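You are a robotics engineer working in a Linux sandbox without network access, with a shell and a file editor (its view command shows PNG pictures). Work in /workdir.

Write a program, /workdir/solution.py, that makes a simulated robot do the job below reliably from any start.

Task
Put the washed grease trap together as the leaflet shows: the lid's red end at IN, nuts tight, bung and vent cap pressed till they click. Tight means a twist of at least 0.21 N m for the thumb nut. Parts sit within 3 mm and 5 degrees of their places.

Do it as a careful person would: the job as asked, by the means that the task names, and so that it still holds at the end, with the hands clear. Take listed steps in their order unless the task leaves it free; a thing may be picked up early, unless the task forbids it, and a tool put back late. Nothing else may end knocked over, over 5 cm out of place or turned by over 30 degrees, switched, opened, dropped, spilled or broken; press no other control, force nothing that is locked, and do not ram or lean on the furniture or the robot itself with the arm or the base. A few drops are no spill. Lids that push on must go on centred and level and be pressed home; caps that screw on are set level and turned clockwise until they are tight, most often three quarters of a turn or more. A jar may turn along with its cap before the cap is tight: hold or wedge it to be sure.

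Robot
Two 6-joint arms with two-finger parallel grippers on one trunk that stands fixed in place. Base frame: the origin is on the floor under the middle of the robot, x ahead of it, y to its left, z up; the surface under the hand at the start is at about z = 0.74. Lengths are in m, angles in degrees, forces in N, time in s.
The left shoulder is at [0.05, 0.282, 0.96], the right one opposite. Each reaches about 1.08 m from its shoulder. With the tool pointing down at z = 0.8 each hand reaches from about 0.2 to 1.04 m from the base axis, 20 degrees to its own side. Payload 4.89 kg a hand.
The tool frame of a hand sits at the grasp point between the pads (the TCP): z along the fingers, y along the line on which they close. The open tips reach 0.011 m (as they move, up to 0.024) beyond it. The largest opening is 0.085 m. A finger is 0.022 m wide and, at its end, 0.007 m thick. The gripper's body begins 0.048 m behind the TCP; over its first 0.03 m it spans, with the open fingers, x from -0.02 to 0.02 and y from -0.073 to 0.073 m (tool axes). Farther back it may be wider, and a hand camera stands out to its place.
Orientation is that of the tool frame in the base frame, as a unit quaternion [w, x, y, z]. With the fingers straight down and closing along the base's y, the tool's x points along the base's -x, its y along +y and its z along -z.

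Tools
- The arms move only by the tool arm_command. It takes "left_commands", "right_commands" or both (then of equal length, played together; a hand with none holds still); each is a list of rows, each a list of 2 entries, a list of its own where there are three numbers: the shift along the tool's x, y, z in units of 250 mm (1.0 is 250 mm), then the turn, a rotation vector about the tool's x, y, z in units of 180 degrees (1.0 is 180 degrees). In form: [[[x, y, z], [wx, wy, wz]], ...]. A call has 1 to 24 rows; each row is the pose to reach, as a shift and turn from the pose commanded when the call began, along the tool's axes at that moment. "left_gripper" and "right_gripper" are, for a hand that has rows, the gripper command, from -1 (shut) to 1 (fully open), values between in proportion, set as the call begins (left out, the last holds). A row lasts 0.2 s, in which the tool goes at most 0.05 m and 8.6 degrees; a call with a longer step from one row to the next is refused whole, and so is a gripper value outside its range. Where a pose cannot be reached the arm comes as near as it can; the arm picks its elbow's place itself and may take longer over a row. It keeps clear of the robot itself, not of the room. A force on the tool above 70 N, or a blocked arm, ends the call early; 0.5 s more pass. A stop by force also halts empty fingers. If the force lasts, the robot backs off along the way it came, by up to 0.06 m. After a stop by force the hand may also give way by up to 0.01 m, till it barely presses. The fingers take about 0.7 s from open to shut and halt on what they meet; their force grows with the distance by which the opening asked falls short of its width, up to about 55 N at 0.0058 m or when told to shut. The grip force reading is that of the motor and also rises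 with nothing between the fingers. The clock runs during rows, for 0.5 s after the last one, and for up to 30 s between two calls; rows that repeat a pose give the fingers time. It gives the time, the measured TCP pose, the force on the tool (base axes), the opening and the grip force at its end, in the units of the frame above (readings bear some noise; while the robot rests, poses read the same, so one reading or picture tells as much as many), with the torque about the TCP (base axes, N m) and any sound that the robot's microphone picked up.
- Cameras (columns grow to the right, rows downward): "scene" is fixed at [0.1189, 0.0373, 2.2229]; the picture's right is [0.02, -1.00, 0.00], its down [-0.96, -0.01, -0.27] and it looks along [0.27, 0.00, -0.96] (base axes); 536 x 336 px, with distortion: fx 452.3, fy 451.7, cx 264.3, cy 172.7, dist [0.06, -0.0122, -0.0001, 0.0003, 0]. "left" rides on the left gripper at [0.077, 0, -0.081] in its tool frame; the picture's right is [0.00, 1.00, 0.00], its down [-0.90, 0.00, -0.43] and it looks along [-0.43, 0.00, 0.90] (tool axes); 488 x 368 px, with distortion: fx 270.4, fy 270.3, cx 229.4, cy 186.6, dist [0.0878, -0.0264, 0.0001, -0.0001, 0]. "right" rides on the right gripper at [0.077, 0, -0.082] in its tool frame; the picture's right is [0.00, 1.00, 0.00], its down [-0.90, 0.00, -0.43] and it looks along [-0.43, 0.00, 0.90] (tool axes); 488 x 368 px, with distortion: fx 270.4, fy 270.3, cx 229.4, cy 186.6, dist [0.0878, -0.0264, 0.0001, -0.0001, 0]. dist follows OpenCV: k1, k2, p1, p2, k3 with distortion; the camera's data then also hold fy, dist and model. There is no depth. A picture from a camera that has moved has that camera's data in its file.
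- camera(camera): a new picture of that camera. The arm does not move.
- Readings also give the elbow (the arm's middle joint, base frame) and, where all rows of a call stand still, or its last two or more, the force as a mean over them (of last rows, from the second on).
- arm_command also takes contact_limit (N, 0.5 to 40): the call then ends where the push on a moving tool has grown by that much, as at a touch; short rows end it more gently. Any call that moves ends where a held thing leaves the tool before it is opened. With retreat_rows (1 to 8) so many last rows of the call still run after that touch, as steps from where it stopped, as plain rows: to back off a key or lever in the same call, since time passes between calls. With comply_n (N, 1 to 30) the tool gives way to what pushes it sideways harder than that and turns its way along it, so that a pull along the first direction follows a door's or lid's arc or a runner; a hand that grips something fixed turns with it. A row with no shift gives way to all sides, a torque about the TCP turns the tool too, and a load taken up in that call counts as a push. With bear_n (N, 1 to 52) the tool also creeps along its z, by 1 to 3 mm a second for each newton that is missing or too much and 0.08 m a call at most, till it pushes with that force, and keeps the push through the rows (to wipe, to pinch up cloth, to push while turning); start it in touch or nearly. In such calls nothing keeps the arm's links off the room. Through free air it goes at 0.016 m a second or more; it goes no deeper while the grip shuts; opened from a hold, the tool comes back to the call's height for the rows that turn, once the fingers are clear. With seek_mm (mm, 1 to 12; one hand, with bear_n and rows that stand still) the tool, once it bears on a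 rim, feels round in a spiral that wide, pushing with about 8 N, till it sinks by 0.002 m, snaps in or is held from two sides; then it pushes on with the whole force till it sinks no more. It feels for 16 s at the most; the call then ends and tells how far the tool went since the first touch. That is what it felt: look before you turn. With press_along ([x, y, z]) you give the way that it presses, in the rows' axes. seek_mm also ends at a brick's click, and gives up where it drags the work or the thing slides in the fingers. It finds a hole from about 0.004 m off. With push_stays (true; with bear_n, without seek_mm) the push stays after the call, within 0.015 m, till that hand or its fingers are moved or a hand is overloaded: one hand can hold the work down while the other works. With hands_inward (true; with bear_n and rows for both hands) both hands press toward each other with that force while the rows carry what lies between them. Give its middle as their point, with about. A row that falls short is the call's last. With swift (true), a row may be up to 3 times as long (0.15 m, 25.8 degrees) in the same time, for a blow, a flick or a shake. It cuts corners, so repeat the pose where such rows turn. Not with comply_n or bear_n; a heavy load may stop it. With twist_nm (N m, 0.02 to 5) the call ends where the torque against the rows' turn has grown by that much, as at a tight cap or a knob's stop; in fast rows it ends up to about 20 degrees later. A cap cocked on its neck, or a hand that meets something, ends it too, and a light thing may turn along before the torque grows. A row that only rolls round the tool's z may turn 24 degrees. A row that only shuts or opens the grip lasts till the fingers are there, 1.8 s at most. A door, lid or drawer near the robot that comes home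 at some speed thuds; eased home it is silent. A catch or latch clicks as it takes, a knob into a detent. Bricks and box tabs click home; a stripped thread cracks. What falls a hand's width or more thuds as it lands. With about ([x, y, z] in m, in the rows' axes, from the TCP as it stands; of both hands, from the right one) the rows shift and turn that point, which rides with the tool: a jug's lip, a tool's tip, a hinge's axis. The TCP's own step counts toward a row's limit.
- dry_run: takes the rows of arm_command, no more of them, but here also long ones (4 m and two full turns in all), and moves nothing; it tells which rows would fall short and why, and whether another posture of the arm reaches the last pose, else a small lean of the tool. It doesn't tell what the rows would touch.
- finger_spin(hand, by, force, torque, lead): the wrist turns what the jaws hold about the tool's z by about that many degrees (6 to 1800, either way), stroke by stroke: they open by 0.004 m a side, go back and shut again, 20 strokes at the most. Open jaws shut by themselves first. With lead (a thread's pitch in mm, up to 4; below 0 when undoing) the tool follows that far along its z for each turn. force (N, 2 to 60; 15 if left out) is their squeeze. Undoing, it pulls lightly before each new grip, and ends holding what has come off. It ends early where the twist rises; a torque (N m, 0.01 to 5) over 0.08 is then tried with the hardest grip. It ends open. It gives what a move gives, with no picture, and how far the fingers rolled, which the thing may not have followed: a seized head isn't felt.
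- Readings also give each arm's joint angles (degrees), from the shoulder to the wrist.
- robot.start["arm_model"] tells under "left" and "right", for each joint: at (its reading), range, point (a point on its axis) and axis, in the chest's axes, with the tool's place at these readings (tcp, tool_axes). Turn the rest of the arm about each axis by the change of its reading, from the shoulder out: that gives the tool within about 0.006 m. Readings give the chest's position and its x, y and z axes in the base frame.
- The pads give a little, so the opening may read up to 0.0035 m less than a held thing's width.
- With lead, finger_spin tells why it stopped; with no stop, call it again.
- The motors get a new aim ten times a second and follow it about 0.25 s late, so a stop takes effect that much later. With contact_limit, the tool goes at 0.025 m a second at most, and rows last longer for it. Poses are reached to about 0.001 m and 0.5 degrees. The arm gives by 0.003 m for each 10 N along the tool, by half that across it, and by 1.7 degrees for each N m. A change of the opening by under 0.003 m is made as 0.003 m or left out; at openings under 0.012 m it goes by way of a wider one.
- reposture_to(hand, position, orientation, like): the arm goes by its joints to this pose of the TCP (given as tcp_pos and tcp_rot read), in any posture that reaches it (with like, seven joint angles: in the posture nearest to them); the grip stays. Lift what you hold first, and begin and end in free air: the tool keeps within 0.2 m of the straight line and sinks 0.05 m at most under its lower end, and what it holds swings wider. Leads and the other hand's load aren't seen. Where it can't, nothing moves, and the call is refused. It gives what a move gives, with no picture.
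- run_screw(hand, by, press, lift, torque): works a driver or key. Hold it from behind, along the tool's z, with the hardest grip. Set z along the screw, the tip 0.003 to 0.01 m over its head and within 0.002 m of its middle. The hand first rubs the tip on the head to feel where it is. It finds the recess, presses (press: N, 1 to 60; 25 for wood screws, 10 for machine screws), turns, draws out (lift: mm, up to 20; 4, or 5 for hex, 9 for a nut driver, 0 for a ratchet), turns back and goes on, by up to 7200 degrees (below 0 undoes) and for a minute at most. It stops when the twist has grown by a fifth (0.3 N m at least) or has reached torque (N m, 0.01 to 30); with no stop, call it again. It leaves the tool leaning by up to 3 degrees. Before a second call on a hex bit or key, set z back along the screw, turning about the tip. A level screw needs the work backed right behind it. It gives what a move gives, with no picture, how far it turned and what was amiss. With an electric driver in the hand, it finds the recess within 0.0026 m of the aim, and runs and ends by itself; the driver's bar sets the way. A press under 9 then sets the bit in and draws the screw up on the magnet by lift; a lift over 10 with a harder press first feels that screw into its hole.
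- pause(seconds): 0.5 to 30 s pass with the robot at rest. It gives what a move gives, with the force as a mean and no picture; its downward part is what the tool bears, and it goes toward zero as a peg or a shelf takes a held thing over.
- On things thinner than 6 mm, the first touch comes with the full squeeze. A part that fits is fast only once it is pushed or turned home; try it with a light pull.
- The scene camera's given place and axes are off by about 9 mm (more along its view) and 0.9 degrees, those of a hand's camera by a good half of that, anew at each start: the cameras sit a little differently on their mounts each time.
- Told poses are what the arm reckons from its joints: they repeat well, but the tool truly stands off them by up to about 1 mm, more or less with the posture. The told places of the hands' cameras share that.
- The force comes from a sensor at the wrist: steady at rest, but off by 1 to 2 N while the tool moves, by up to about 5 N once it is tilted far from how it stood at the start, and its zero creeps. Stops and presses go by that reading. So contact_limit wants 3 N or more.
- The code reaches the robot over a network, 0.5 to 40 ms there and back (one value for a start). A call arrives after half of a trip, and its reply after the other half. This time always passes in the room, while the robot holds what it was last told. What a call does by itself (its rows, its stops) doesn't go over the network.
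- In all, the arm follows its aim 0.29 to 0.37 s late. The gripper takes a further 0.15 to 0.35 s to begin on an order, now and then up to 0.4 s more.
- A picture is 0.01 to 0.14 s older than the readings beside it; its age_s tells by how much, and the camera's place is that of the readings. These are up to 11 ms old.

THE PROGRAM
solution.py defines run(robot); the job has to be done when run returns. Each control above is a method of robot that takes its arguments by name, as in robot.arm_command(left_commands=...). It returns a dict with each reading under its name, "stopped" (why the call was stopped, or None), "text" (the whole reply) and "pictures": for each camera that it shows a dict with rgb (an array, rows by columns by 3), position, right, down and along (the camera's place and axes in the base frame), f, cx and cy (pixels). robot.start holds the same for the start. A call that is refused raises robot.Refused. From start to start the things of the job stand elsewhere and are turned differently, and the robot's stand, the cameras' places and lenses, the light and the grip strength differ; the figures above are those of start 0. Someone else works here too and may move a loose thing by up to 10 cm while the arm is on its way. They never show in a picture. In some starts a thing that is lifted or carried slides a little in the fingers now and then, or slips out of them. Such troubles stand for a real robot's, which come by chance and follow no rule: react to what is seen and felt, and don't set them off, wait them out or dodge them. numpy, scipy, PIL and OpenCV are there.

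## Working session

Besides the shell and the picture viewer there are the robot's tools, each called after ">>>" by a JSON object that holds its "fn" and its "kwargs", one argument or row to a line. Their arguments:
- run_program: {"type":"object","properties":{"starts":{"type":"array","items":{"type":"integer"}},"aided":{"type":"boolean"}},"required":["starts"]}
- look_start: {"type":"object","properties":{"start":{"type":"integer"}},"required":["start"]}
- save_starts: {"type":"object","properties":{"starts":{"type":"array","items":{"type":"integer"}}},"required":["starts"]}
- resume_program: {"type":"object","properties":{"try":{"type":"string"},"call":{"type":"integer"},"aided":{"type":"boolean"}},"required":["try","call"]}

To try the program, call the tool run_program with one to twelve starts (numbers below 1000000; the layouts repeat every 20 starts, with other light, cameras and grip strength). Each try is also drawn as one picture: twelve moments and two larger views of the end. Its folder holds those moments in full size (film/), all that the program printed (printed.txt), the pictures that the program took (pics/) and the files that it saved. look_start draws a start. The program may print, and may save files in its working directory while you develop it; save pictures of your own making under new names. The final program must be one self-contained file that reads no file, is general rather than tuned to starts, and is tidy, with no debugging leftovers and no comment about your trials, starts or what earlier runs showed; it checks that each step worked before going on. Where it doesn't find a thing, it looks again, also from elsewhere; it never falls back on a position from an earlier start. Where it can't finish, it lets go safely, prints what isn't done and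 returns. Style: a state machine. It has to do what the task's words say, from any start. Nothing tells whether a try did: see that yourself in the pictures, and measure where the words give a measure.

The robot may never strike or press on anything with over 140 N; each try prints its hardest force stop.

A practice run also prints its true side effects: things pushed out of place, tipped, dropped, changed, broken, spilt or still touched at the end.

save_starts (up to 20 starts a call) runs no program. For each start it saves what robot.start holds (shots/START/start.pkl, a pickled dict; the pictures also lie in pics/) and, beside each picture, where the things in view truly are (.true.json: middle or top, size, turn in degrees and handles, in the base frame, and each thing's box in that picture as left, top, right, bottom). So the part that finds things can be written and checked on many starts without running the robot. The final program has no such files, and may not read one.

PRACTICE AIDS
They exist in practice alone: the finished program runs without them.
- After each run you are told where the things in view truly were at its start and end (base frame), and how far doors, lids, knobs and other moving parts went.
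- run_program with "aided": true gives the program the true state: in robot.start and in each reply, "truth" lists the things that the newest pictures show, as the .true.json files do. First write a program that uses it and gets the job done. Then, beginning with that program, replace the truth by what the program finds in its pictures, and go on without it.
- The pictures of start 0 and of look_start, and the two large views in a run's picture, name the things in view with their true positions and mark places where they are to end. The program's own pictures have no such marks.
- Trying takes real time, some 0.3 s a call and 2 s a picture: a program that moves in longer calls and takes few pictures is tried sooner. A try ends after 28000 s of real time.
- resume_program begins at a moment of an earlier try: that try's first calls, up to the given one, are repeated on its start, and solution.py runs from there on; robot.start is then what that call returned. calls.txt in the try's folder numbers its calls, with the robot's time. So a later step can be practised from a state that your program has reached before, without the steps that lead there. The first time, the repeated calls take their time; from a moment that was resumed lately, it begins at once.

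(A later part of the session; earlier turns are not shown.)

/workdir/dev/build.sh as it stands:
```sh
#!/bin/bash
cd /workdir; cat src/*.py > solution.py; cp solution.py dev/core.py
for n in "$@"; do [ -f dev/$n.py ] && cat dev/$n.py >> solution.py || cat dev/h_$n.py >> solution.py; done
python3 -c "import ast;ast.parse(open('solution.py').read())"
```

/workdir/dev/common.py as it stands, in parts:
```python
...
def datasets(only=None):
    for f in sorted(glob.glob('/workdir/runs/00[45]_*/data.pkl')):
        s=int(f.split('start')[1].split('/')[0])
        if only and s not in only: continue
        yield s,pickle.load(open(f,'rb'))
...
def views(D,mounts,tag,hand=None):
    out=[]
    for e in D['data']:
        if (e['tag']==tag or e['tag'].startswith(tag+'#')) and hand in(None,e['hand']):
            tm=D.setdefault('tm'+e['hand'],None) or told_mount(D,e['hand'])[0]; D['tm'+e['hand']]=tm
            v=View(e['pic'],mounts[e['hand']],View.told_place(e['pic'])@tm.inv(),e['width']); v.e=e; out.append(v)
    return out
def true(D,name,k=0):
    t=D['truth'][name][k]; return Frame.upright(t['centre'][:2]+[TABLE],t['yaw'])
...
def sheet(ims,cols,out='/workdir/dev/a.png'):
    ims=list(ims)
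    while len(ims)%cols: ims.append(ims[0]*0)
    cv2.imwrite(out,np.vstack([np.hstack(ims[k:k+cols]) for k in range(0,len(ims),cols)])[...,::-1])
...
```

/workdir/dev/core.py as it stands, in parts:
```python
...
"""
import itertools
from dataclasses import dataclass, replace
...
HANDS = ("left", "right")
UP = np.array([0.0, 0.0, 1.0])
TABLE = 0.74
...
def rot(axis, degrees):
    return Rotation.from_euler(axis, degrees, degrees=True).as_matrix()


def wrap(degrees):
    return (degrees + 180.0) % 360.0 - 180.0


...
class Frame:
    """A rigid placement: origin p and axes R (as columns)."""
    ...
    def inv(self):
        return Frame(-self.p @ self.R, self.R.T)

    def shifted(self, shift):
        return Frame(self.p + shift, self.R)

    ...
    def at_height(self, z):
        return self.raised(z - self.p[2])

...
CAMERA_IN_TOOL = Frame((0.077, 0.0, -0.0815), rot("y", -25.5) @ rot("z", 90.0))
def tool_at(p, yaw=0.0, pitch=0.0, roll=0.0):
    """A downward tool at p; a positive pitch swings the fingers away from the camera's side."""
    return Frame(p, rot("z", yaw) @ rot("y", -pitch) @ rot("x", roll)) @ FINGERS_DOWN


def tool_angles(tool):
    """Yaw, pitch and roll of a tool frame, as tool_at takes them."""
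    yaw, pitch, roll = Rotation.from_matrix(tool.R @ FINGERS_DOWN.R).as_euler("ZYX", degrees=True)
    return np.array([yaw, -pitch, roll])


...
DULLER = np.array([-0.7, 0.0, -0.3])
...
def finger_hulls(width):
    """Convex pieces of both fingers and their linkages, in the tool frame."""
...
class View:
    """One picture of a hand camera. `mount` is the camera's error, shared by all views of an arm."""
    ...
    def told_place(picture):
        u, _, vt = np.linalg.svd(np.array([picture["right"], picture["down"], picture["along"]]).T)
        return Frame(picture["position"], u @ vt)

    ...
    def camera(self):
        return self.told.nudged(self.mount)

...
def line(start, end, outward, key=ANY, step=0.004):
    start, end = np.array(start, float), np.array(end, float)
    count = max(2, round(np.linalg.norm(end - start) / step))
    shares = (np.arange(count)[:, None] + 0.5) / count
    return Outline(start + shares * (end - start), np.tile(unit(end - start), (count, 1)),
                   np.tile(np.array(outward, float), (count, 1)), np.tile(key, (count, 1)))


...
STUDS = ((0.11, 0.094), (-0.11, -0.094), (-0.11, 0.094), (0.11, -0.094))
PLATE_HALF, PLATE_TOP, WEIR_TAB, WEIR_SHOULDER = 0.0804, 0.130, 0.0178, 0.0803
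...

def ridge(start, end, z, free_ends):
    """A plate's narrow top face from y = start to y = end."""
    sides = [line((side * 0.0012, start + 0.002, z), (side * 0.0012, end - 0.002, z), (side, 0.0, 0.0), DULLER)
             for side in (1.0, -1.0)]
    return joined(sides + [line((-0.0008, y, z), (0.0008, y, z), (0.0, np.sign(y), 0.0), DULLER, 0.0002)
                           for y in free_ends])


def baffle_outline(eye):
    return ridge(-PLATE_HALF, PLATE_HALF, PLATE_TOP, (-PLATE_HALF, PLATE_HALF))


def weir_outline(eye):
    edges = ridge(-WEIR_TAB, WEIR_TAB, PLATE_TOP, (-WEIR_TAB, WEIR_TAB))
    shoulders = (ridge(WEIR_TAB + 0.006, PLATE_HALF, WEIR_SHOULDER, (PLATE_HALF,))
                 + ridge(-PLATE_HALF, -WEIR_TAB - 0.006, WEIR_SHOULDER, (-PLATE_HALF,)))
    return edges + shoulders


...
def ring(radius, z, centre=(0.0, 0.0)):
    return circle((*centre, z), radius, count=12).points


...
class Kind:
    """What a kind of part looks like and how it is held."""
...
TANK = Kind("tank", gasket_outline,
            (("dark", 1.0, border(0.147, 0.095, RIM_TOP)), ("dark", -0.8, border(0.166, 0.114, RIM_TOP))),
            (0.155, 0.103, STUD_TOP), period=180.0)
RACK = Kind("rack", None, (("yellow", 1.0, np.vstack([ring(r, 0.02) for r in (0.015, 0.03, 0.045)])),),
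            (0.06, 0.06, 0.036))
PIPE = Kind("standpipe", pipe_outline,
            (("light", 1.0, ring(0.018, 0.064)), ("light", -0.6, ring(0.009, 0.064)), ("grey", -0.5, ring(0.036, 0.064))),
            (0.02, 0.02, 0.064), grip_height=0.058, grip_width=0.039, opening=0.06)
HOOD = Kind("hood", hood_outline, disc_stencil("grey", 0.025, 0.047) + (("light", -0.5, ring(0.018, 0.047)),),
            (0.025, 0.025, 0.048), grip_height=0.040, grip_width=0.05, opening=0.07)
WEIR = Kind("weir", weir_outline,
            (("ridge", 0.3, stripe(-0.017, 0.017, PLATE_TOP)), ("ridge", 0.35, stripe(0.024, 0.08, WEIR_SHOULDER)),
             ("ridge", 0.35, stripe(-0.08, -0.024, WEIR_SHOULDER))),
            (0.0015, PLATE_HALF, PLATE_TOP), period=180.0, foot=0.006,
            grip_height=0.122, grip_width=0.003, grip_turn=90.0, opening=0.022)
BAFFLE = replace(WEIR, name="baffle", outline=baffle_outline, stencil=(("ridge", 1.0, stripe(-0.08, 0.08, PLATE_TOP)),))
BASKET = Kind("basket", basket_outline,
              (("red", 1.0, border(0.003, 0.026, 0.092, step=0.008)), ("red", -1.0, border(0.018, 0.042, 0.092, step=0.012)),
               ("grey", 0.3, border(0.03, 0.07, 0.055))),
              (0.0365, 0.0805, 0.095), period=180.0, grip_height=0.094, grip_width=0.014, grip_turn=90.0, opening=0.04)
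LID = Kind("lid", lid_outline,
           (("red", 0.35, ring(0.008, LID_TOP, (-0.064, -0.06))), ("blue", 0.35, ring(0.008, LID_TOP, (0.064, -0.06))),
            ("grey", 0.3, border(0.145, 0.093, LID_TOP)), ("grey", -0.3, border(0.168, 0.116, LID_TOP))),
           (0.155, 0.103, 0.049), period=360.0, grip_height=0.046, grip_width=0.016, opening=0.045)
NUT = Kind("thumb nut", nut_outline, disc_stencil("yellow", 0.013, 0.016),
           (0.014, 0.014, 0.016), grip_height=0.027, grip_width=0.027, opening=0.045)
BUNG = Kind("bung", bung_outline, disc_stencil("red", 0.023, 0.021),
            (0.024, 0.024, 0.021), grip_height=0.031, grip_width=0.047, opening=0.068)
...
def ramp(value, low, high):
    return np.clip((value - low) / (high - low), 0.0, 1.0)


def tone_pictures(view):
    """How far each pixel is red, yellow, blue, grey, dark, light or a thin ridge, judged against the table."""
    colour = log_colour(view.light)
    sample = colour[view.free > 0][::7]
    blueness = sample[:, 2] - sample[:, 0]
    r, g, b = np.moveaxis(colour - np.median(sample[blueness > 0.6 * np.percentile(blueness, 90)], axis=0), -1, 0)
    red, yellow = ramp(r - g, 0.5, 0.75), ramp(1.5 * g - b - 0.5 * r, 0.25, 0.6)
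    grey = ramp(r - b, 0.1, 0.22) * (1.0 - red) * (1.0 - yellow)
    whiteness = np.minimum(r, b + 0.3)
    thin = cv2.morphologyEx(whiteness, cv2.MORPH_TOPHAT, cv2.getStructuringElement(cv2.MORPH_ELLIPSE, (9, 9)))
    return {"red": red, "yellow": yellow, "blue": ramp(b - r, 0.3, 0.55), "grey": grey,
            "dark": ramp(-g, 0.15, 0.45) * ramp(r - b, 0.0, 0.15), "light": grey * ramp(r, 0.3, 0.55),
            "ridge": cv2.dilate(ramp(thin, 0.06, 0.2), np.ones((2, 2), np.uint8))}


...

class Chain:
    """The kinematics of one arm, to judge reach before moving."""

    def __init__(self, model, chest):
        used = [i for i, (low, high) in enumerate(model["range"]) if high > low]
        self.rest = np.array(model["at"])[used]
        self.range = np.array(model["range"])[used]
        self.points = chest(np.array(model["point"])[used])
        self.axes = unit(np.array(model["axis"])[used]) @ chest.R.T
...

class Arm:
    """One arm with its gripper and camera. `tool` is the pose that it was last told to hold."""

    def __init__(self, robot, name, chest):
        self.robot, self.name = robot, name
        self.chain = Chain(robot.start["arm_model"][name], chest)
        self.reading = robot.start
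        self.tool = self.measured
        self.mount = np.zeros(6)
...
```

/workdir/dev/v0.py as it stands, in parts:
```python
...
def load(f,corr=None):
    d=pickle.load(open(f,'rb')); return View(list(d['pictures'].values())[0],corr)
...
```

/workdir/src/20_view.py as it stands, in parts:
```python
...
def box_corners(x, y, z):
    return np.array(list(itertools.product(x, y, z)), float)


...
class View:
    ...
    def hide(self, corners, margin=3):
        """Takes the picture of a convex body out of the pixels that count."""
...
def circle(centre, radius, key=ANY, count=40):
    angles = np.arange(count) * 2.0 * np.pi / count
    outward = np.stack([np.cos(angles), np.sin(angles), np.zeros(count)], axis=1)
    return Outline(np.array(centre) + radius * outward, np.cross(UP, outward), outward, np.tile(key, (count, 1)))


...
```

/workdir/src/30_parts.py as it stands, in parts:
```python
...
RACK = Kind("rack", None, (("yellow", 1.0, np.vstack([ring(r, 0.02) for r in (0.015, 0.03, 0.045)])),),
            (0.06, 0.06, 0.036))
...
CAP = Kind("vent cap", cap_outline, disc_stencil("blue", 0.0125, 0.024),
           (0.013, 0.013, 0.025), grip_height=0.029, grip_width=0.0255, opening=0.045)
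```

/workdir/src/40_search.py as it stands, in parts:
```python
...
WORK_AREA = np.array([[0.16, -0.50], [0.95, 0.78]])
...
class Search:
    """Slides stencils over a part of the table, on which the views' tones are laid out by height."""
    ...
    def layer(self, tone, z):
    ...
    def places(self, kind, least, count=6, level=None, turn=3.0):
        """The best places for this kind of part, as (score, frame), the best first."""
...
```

```bash
cd /workdir
cd dev; cat > t8.py <<'E'
from common import *
M=pickle.load(open('mounts.pkl','rb')); ims=[]
for s,D in datasets([0,32,34]):
    V=views(D,M[s],'survey')+views(D,M[s],'calib'); T=M[s]['Tleft']
    for v in V: v.hide(T(box_corners((-.155,.155),(-.103,.103),(.135,.15)))); v.hide(T(box_corners((-.14,.14),(-.085,.085),(0,.14))))
    S=Search(V); z=TABLE+.024
    a=np.stack([S.layer('red',z),S.layer('yellow',z),S.layer('blue',z)],-1); a=(a*255).astype(np.uint8)
    for k,c in((CAP,(0,255,255)),(RACK,(255,255,0))):
        for sc,f in S.places(k,.25,3):
            p=((f.p[:2]-WORK_AREA[0])/.003)[::-1].astype(int); cv2.circle(a,tuple(map(int,p)),8,c,1)
    for n in('vent cap','baffle holder'): cv2.drawMarker(a,tuple(map(int,((true(D,n).p[:2]-WORK_AREA[0])/.003)[::-1])),(255,255,255),0,5)
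    ims.append(a[::-1,::-1])
sheet(ims,3)
E
python3 t8.py
```

```text
(no output)
```

View /workdir/dev/a.png

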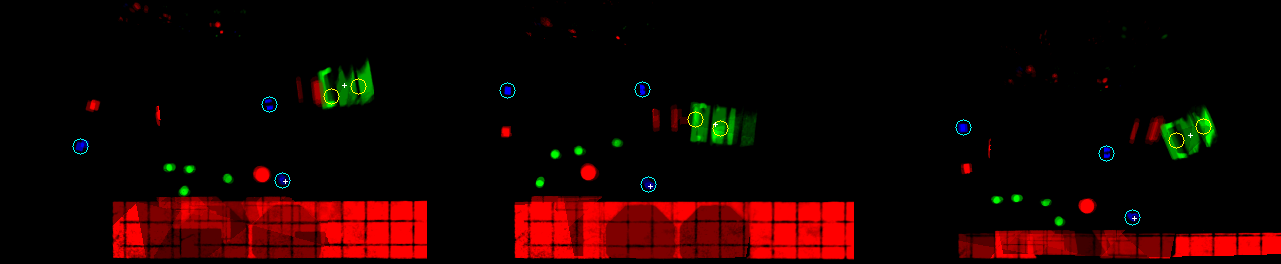

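```bash
cd /workdir && python3 - <<'E'
s=open('src/40_search.py').read()
s=s.replace('''    return {"red": red, "yellow": yellow, "blue": ramp(b - r, 0.3, 0.55), "grey": grey,
''','''    return {"red": red, "yellow": yellow, "blue": ramp(b - r, 0.15, 0.35), "grey": grey,
            "table": ramp(-np.abs(r - b), -0.2, -0.12),
''').replace('"""How far each pixel is red, yellow, blue, grey, dark, light or a thin ridge, judged against the table."""','"""How far each pixel has each of the tones that stencils ask for, judged against the table\'s colour."""')
open('src/40_search.py','w').write(s)
s=open('src/30_parts.py').read()
s=s.replace('''RACK = Kind("rack", None, (("yellow", 1.0, np.vstack([ring(r, 0.02) for r in (0.015, 0.03, 0.045)])),),
            (0.06, 0.06, 0.036))''','''RACK = Kind("rack", None, (("yellow", 1.0, np.vstack([ring(r, 0.02) for r in np.arange(0.015, 0.07, 0.008)])),),
            (0.075, 0.075, 0.036))''')
s=s.replace('''def ridge(start, end, z, free_ends):
    """A plate's narrow top face from y = start to y = end."""
    sides = [line((side * 0.0012, start + 0.002, z), (side * 0.0012, end - 0.002, z), (side, 0.0, 0.0), DULLER)
             for side in (1.0, -1.0)]
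''','''def ridge(eye, start, end, z, free_ends):
    """A plate's narrow top face from y = start to y = end; it looks thinner from afar."""
    half = 0.0015 * (1.0 - min(abs(eye[2] - z), 0.3))
    sides = [line((side * half, start + 0.002, z), (side * half, end - 0.002, z), (side, 0.0, 0.0), DULLER)
             for side in (1.0, -1.0)]
''').replace('return ridge(-PLATE','return ridge(eye, -PLATE').replace('= ridge(-WEIR','= ridge(eye, -WEIR').replace('(ridge(WEIR_TAB','(ridge(eye, WEIR_TAB').replace('+ ridge(-PLATE','+ ridge(eye, -PLATE')
open('src/30_parts.py','w').write(s)
E
cat > src/50_arm.py <<'E'
# ---------------------------------------------------------------------------------------------
# Arms
# ---------------------------------------------------------------------------------------------

FULL_OPEN = 0.085
ROW_SHIFT, ROW_TURN, ROWS_PER_CALL = 0.045, 8.0, 24
PARKING = {"left": tool_at((0.30, 0.42, 1.2)), "right": tool_at((0.30, -0.45, 1.2))}


class Setback(Exception):
    """A step did not go as planned; the state machine decides how to go on."""


class Dropped(Setback):
    """The part has left the fingers."""


E
python3 - <<'E'
old=open('/workdir/dev/core.py').read()
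chain=old[old.index('class Chain:'):old.index('class Arm:')]
open('/workdir/src/50_arm.py','a').write(chain)
E
cat >> src/50_arm.py <<'E'
class Arm:
    """One arm with its gripper and camera. `tool` is the pose that it was last told to hold."""

    def __init__(self, robot, name, chest):
        self.robot, self.name = robot, name
        self.chain = Chain(robot.start["arm_model"][name], chest)
        self.reading = robot.start
        self.tool = self.measured
        self.camera_in_tool = self.tool.inv() @ View.told_place(robot.start["pictures"][name])
        self.mount = np.zeros(6)
        self.sounds = ""

    @property
    def measured(self):
        w, x, y, z = self.reading[f"{self.name}_tcp_rot"]
        return Frame(self.reading[f"{self.name}_tcp_pos"], Rotation.from_quat([x, y, z, w]).as_matrix())

    @property
    def width(self):
        return self.reading[f"{self.name}_width"]

    @property
    def load(self):
        """The force on the tool and the torque about the TCP."""
        return np.array([self.reading[f"{self.name}_contact_force"], self.reading[f"{self.name}_wrist_torque"]])

    def take_in(self, reading):
        self.reading = reading
        self.sounds += f" {reading.get('heard', '')}"

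    def path(self, start, goal, step=ROW_SHIFT, turn=ROW_TURN):
        """Poses along a straight line that turn the way the wrist has room for."""
        ends = []
        for tool in (start, goal):
            angles = tool_angles(tool)
            heading = self.chain.heading(tool)
            angles[0] = heading + wrap(angles[0] - heading)
            ends.append(angles)
        change = ends[1] - ends[0]
        if abs(wrap(change[0])) < 3.0:
            change[0] = wrap(change[0])
        count = int(np.ceil(max(np.linalg.norm(goal.p - start.p) / step, np.linalg.norm(change) / turn, 1.0)))
        return [tool_at(start.p + (goal.p - start.p) * k / count, *(ends[0] + change * k / count))
                for k in range(1, count + 1)]

    def route(self, goals, step=ROW_SHIFT, turn=ROW_TURN):
        poses = [self.tool]
        for goal in goals:
            poses += self.path(poses[-1], goal, step, turn)
        return poses[1:]

    def rows(self, poses):
        steps = [self.tool.inv() @ pose for pose in poses]
        return [[(step.p / 0.25).tolist(), (Rotation.from_matrix(step.R).as_rotvec() / np.pi).tolist()]
                for step in steps]

    def follow(self, poses, opening=None, **options):
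        """Plays the poses. Tells whether the touch asked for ended them; any other stop is a setback."""
        if opening is not None:
            options[f"{self.name}_gripper"] = float(np.clip(2.0 * opening / FULL_OPEN - 1.0, -1.0, 1.0))
        for first in range(0, len(poses), ROWS_PER_CALL):
            part = poses[first:first + ROWS_PER_CALL]
            self.take_in(self.robot.arm_command(**{f"{self.name}_commands": self.rows(part)}, **options))
            stop = self.reading["stopped"]
            short = np.linalg.norm(self.measured.p - part[-1].p) > 0.012 and "bear_n" not in options
            self.tool = self.measured if stop or short or "bear_n" in options else part[-1]
            if stop and "left the tool" in stop:
                raise Dropped("it slipped out of the fingers")
            if stop and "as much as was asked" in stop:
                return True
            if stop or short:
                raise Setback(stop or f"the {self.name} arm fell short of its aim")
        return False

    def move(self, *goals, step=ROW_SHIFT, turn=ROW_TURN, opening=None):
        self.follow(self.route(goals, step, turn), opening)

    def reach(self, *goals, within=0.002, step=ROW_SHIFT, turn=ROW_TURN, opening=None):
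        """Moves, comes to rest and makes up for what is missing to the last goal."""
        goal = goals[-1]
        self.follow(self.route(goals, step, turn) + [goal] * 2, opening)
        for _ in range(3):
            miss = goal.inv() @ self.measured
            if max(np.linalg.norm(miss.p), 0.15 * Rotation.from_matrix(miss.R).magnitude()) < within:
                return
            self.tool = self.measured
            self.follow(self.route([goal]) + [goal] * 2)

    def feel_down(self, z, limit):
        """Goes straight down to this height of the TCP; tells whether a touch ended it earlier."""
        return self.follow(self.route([self.tool.at_height(z)]), contact_limit=limit)

    def bear(self, force, rows=5):
        self.follow([self.tool] * rows, bear_n=force)

    def set_fingers(self, opening):
        self.follow([self.tool], opening)

    def rise(self, z, **options):
        if self.tool.p[2] < z:
            self.move(self.tool.at_height(z), **options)

    def spin(self, degrees, torque, lead):
        self.take_in(self.robot.finger_spin(hand=self.name, by=degrees, torque=torque, lead=lead))
        self.tool = self.measured
        return self.reading["stopped"]

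    def can_follow(self, goals):
        """Asks the robot whether the way through these poses is within reach and clear of itself."""
        poses = self.route(goals, 0.2, 60.0)[:ROWS_PER_CALL]
        answer = self.robot.dry_run(**{f"{self.name}_commands": self.rows(poses)})
        return not any("fall short" in key for key in answer)

    def look(self):
        """A picture from where the hand stands still."""
        picture = self.robot.camera(camera=self.name)["pictures"][self.name]
        return View(picture, self.mount, View.told_place(picture) @ self.camera_in_tool.inv(), self.width)

    def viewpoint(self, target, distance, yaw, pitch=0.0):
        """A tool pose within reach from which the camera sees the target clear of the fingers, or None."""
        sight = rot("y", -13.0)[:, 2]
        heading = self.chain.heading(tool_at(target))
        for lean in range(0, 50, 10):
            tool = tool_at((0.0, 0.0, 0.0), heading + yaw, pitch)
            tool = tool.shifted(-tool(CAMERA_IN_TOOL.p + sight * (distance + 0.002 * lean)))
            tool = Frame(target, rot("z", heading) @ rot("y", -lean) @ rot("z", -heading)) @ tool
            if self.chain.margin(tool) > 8.0:
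                return tool
        return None


E
cat > src/60_plan.py <<'E'
# ---------------------------------------------------------------------------------------------
# Choosing a hand and a grip
# ---------------------------------------------------------------------------------------------

CARRY_CLEARANCE = 0.21
HOVER = 0.07


@dataclass(eq=False)
class Thing:
    kind: Kind
    frame: Frame

    def corners(self):
        half_x, half_y, height = self.kind.size
        return self.frame(box_corners((-half_x, half_x), (-half_y, half_y), (0.0, height)))

    def blocks(self):
        """Boxes that make up the thing, as (middle, half size) in its own frame."""
        half_x, half_y, height = self.kind.size
        if self.kind is not TANK:
            return [((0.0, 0.0, height / 2.0), (half_x, half_y, height / 2.0))]
        blocks = [((x, y, 0.15), (0.003, 0.003, 0.008)) for x, y in STUDS]
        for side in (1.0, -1.0):
            blocks += [((side * 0.139, 0.0, 0.07), (0.002, 0.086, 0.07)), ((0.0, side * 0.084, 0.07), (0.141, 0.002, 0.07)),
                       ((side * 0.146, 0.0, 0.139), (0.009, 0.103, 0.004)), ((0.0, side * 0.0925, 0.139), (0.155, 0.0105, 0.004)),
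                       ((side * 0.155, 0.0, 0.065), (0.015, 0.02, 0.065))]
        return blocks

    def gap(self, points):
        """The least distance of the points from this thing."""
        local = self.frame.local(points)
        if not self.kind.period:
            local = np.stack([np.hypot(local[:, 0], local[:, 1]), np.zeros(len(local)), local[:, 2]], axis=1)
        return min(float(np.linalg.norm(np.maximum(np.abs(local - middle) - half, 0.0), axis=1).min())
                   for middle, half in self.blocks())

    def covers(self, point, margin=0.0):
        return bool((np.abs(self.frame.local(point)[:2]) < np.array(self.kind.size[:2]) + margin).all())


@functools.cache
def gripper_points(opening):
    """Points on the fingers, the gripper's body, the wrist and the camera, in the tool frame."""
    bodies = finger_hulls(opening) + [box_corners((-0.056, -0.031), (-0.018, 0.018), (-0.125, -0.085)),
                                      box_corners((0.03, 0.1), (-0.025, 0.025), (-0.12, -0.084))]
    shares = np.linspace(0.0, 1.0, 6)[:, None]
    points = [a + (b - a) * shares for body in bodies for a, b in itertools.combinations(body, 2)]
    points += [circle((0.0, 0.0, -z), 0.04 if z < 0.16 else 0.05, count=24).points for z in np.arange(0.103, 0.3, 0.01)]
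    points = np.vstack(points)
    return points[np.unique(np.round(points / 0.004), axis=0, return_index=True)[1]]


def carry_height(kind):
    """The TCP's height at which a held part passes over the others; the wide lid also clears the leaflet."""
    return TABLE + (0.29 if kind is LID else CARRY_CLEARANCE) + kind.grip_height


def strain(arm, kind, tool, others):
    """How awkward it is to come down to this tool frame from above; infinite where it can't be done."""
    points = tool(gripper_points(kind.opening))
    near = [thing for thing in others if np.linalg.norm((thing.frame.p - tool.p)[:2]) < 0.45]
    gap = min([thing.gap(points + rise * UP) for thing in near for rise in (0.0, 0.015, 0.03, 0.06, 0.1)], default=1.0)
    if gap < 0.004 or points[:, 2].min() < TABLE + 0.0015:
        return np.inf
    margin = min(arm.chain.margin(tool), arm.chain.margin(tool.at_height(max(carry_height(kind), tool.p[2]))))
    if margin < 4.0:
        return np.inf
    twist = abs(wrap(tool_angles(tool)[0] - arm.chain.heading(tool)))
    return twist / 20.0 + 0.7 * max(18.0 - margin, 0.0) + 1500.0 * max(0.012 - gap, 0.0)


def grip_on(thing, yaw, pitch):
    return tool_at(thing.frame((0.0, 0.0, thing.kind.grip_height)), yaw, pitch)


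def turns_of(kind):
    """The turns about its upright axis under which a part counts as the same."""
    return np.arange(0.0, 360.0, kind.period or 15.0)


def best_release(arm, kind, held, seat, others, turns=None):
    """The least strain and the part's frame for putting the held part at its seat."""
    frames = [seat @ Frame.upright((0.0, 0.0, 0.0), turn) for turn in (turns_of(kind) if turns is None else turns)]
    return min(((strain(arm, kind, frame @ held.inv(), others), frame) for frame in frames), key=lambda option: option[0])


@dataclass
class Plan:
    cost: float
    arm: Arm
    yaw: float
    pitch: float
    release: Frame


def plans(arms, thing, seat, others, pitches, turns=None):
    """The ways to take a thing and put it at its seat, the easiest first."""
    kind, found = thing.kind, []
    yaws = thing.frame.yaw + kind.grip_turn + np.arange(0.0, 360.0, 180.0 if kind.period else 15.0)
    for pitch in pitches:
        if any(plan.cost < 0.8 * abs(pitch) for plan in found):
            break
        for arm in arms:
            grips = sorted((strain(arm, kind, grip_on(thing, yaw, pitch), others), yaw) for yaw in yaws)
            for cost, yaw in grips[:2 if kind.period else 1]:
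                if np.isfinite(cost):
                    upright = thing.frame if kind.period else Frame.upright(thing.frame.p, yaw)
                    held = grip_on(thing, yaw, pitch).inv() @ upright
                    more, release = best_release(arm, kind, held, seat, others, turns)
                    far = np.linalg.norm((thing.frame.p - arm.chain.base)[:2])
                    found.append(Plan(cost + more + 0.8 * abs(pitch) + 4.0 * far, arm, yaw, pitch, release))
    return sorted((plan for plan in found if np.isfinite(plan.cost)), key=lambda plan: plan.cost)


E
sed -i 's/^import itertools/import functools\nimport itertools/' src/10_head.py
dev/build.sh; cd dev; cat > t9.py <<'E'
from common import *
import json,time
TN={'grease trap tank':TANK,'baffle holder':RACK,'standpipe':PIPE,'pipe hood':HOOD,'weir plate':WEIR,'baffle plate':BAFFLE,'scrap basket':BASKET,'grease trap lid':LID,'thumb nut':NUT,'inspection bung':BUNG,'vent cap':CAP}
class Rb: pass
for s in range(20):
    r=Rb(); r.start=d=pickle.load(open(f'../shots/{s}/start.pkl','rb'))
    chest=Frame(d['chest position'],np.array(d['chest axes']).T); A=[Arm(r,h,chest) for h in HANDS]
    th=[];seen=[]
    for c in('scene','left','right'):
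        j=json.load(open(f'../shots/{s}/pics/000_{c}.true.json')); j=j if isinstance(j,list) else j['things']
        for t in j:
            if t['name'] in TN and t['centre'] not in seen: seen.append(t['centre']); k=TN[t['name']]; th.append(Thing(k,Frame.upright(t['centre'][:2]+[TABLE+k.foot],t['yaw'])))
    T=[t for t in th if t.kind is TANK][0].frame; o=[]; t0=time.time()
    steps=[(PIPE,(.095,0,.034)),(HOOD,(.095,0,.058)),(WEIR,(0,0,.004)),(BAFFLE,(.045,0,.004)),(BAFFLE,(-.045,0,.004)),(BASKET,(-.1005,0,.04)),(LID,(0,0,.1405))]+[(NUT,(x,y,.145)) for x,y in STUDS]+[(BUNG,(-.1,0,.138)),(CAP,(.1,0,.145))]
    for k,p in steps:
        c=[t for t in th if t.kind is k]
        if not c: o.append('?'); continue
        P=[(q[0],t) for t in c for q in [plans(A,t,T@Frame(p),[u for u in th if u is not t],(0,) if k is NUT else (0,10,-10,20,-20,30,-30,40,-40))] if q]
        if not P: o.append(k.name[-4:]+':NONE'); th.remove(c[0]); continue
        pl,t=min(P,key=lambda q:q[0].cost); th.remove(t)
        o.append(f"{k.name[-4:]}:{pl.arm.name[0]}{pl.pitch or ''}({pl.cost:.0f})")
    print(s,' '.join(o),f'{time.time()-t0:.0f}s')
E
python3 t9.py
```

```text
0 pipe:r(6) hood:l(7) weir:r(7) ffle:r(8) ffle:r(5) sket:NONE lid:l(10)  nut:l(5)  nut:r(5)  nut:NONE  nut:NONE bung:r(4)  cap:l(3) 7s
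1 pipe:r(5) hood:r(7) weir:r(8) ffle:r(8) ffle:r(8) sket:NONE lid:l(7)  nut:r(6)  nut:r(7)  nut:l(18)  nut:NONE bung:l(6)  cap:r(3) 8s
2 pipe:l(6) hood:l(7) weir:r(7) ffle:r(8) ffle:r(5) sket:NONE lid:l(8)  nut:l(5)  nut:r(4)  nut:r(5)  nut:l(4) bung:r(3)  cap:l(3) 9s
3 pipe:r(5) hood:r(6) weir:l(6) ffle:r(9) ffle:r(7) sket:NONE lid:l(7)  nut:r(6)  nut:r(6)  nut:NONE  nut:NONE bung:l(6)  cap:r(2) 8s
4 pipe:r(4) hood:r(6) weir:l(6) ffle:l(8) ffle:l(4) sket:NONE lid:l(8)  nut:r(6)  nut:r(6)  nut:l(14)  nut:l(17) bung:l(5)  cap:r(2) 10s
5 pipe:r(5) hood:l(8) weir:r(8) ffle:r(9) ffle:r(6) sket:NONE lid:l(6)  nut:r(6)  nut:l(13)  nut:NONE  nut:NONE bung:r(4)  cap:r(2) 7s
6 pipe:r(5) hood:r(6) weir:r(7) ffle:r(9) ffle:r(6) sket:NONE lid:l(8)  nut:l(5)  nut:r(5)  nut:l(8)  nut:NONE bung:r(4)  cap:r(3) 8s
7 pipe:r10(12) hood:l(5) weir:r(8) ffle:r(13) ffle:r(5) sket:NONE lid:l(13)  nut:l(2)  nut:l(4)  nut:l(5)  nut:l(5) bung:l(2)  cap:l(3) 11s
8 pipe:r(4) hood:r(5) weir:l(6) ffle:l(8) ffle:l(5) sket:NONE lid:l(8)  nut:r(5)  nut:r(9)  nut:NONE  nut:NONE bung:l(5)  cap:r(3) 6s
9 pipe:l(4) hood:l(5) weir:r20(36) ffle:r10(23) ffle:r30(36) sket:NONE lid:l(9)  nut:l(3)  nut:l(3)  nut:l(12)  nut:NONE bung:l(3)  cap:r(4) 10s
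10 pipe:r(6) hood:r(7) weir:r(12) ffle:r(8) ffle:r10(14) sket:NONE lid:l(7)  nut:l(5)  nut:l(6)  nut:l(6)  nut:NONE bung:r10(13)  cap:r(4) 9s
11 pipe:l(7) hood:r(10) weir:r(6) ffle:r(8) ffle:r(4) sket:NONE lid:l(8)  nut:r(4)  nut:l(5)  nut:l(5)  nut:l(6) bung:r10(13)  cap:r(2) 12s
12 pipe:l(7) hood:l(8) weir:l(6) ffle:l(8) ffle:l(5) sket:NONE lid:l(8)  nut:l(6)  nut:l(6)  nut:l(8)  nut:NONE bung:l(5)  cap:l(4) 9s
13 pipe:r(11) hood:r(6) weir:l(6) ffle:l(8) ffle:l(4) sket:NONE lid:l(7)  nut:l(6)  nut:l(7)  nut:l(6)  nut:NONE bung:l(8)  cap:r(4) 11s
14 pipe:r(5) hood:r(6) weir:r(7) ffle:r(9) ffle:r(6) sket:NONE lid:l(7)  nut:r(5)  nut:r(14)  nut:NONE  nut:NONE bung:r10(12)  cap:r(2) 8s
15 pipe:l(5) hood:l(7) weir:l(10) ffle:l10(23) ffle:l20(24) sket:NONE lid:l(7)  nut:l(4)  nut:r(4)  nut:r(4)  nut:l(6) bung:r(3)  cap:l(2) 10s
16 pipe:r(5) hood:r(6) weir:r(7) ffle:r(8) ffle:r(5) sket:NONE lid:l(6)  nut:l(5)  nut:r(6)  nut:l(17)  nut:NONE bung:r(4)  cap:r(3) 8s
17 pipe:r(5) hood:r(6) weir:l10(26) ffle:r10(26) ffle:r40(48) sket:NONE lid:l(8)  nut:l(6)  nut:l(6)  nut:NONE  nut:NONE bung:l(7)  cap:r(3) 8s
18 pipe:r10(14) hood:r(9) weir:l10(19) ffle:r(11) ffle:l10(13) sket:NONE lid:l(9)  nut:l(5)  nut:l(6)  nut:l(6)  nut:NONE bung:l(6)  cap:r(3) 11s
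19 pipe:r(4) hood:l(8) weir:r(7) ffle:r(9) ffle:r(6) sket:NONE lid:l(7)  nut:r(5)  nut:r(5)  nut:NONE  nut:NONE bung:r(3)  cap:r(2) 6s
```

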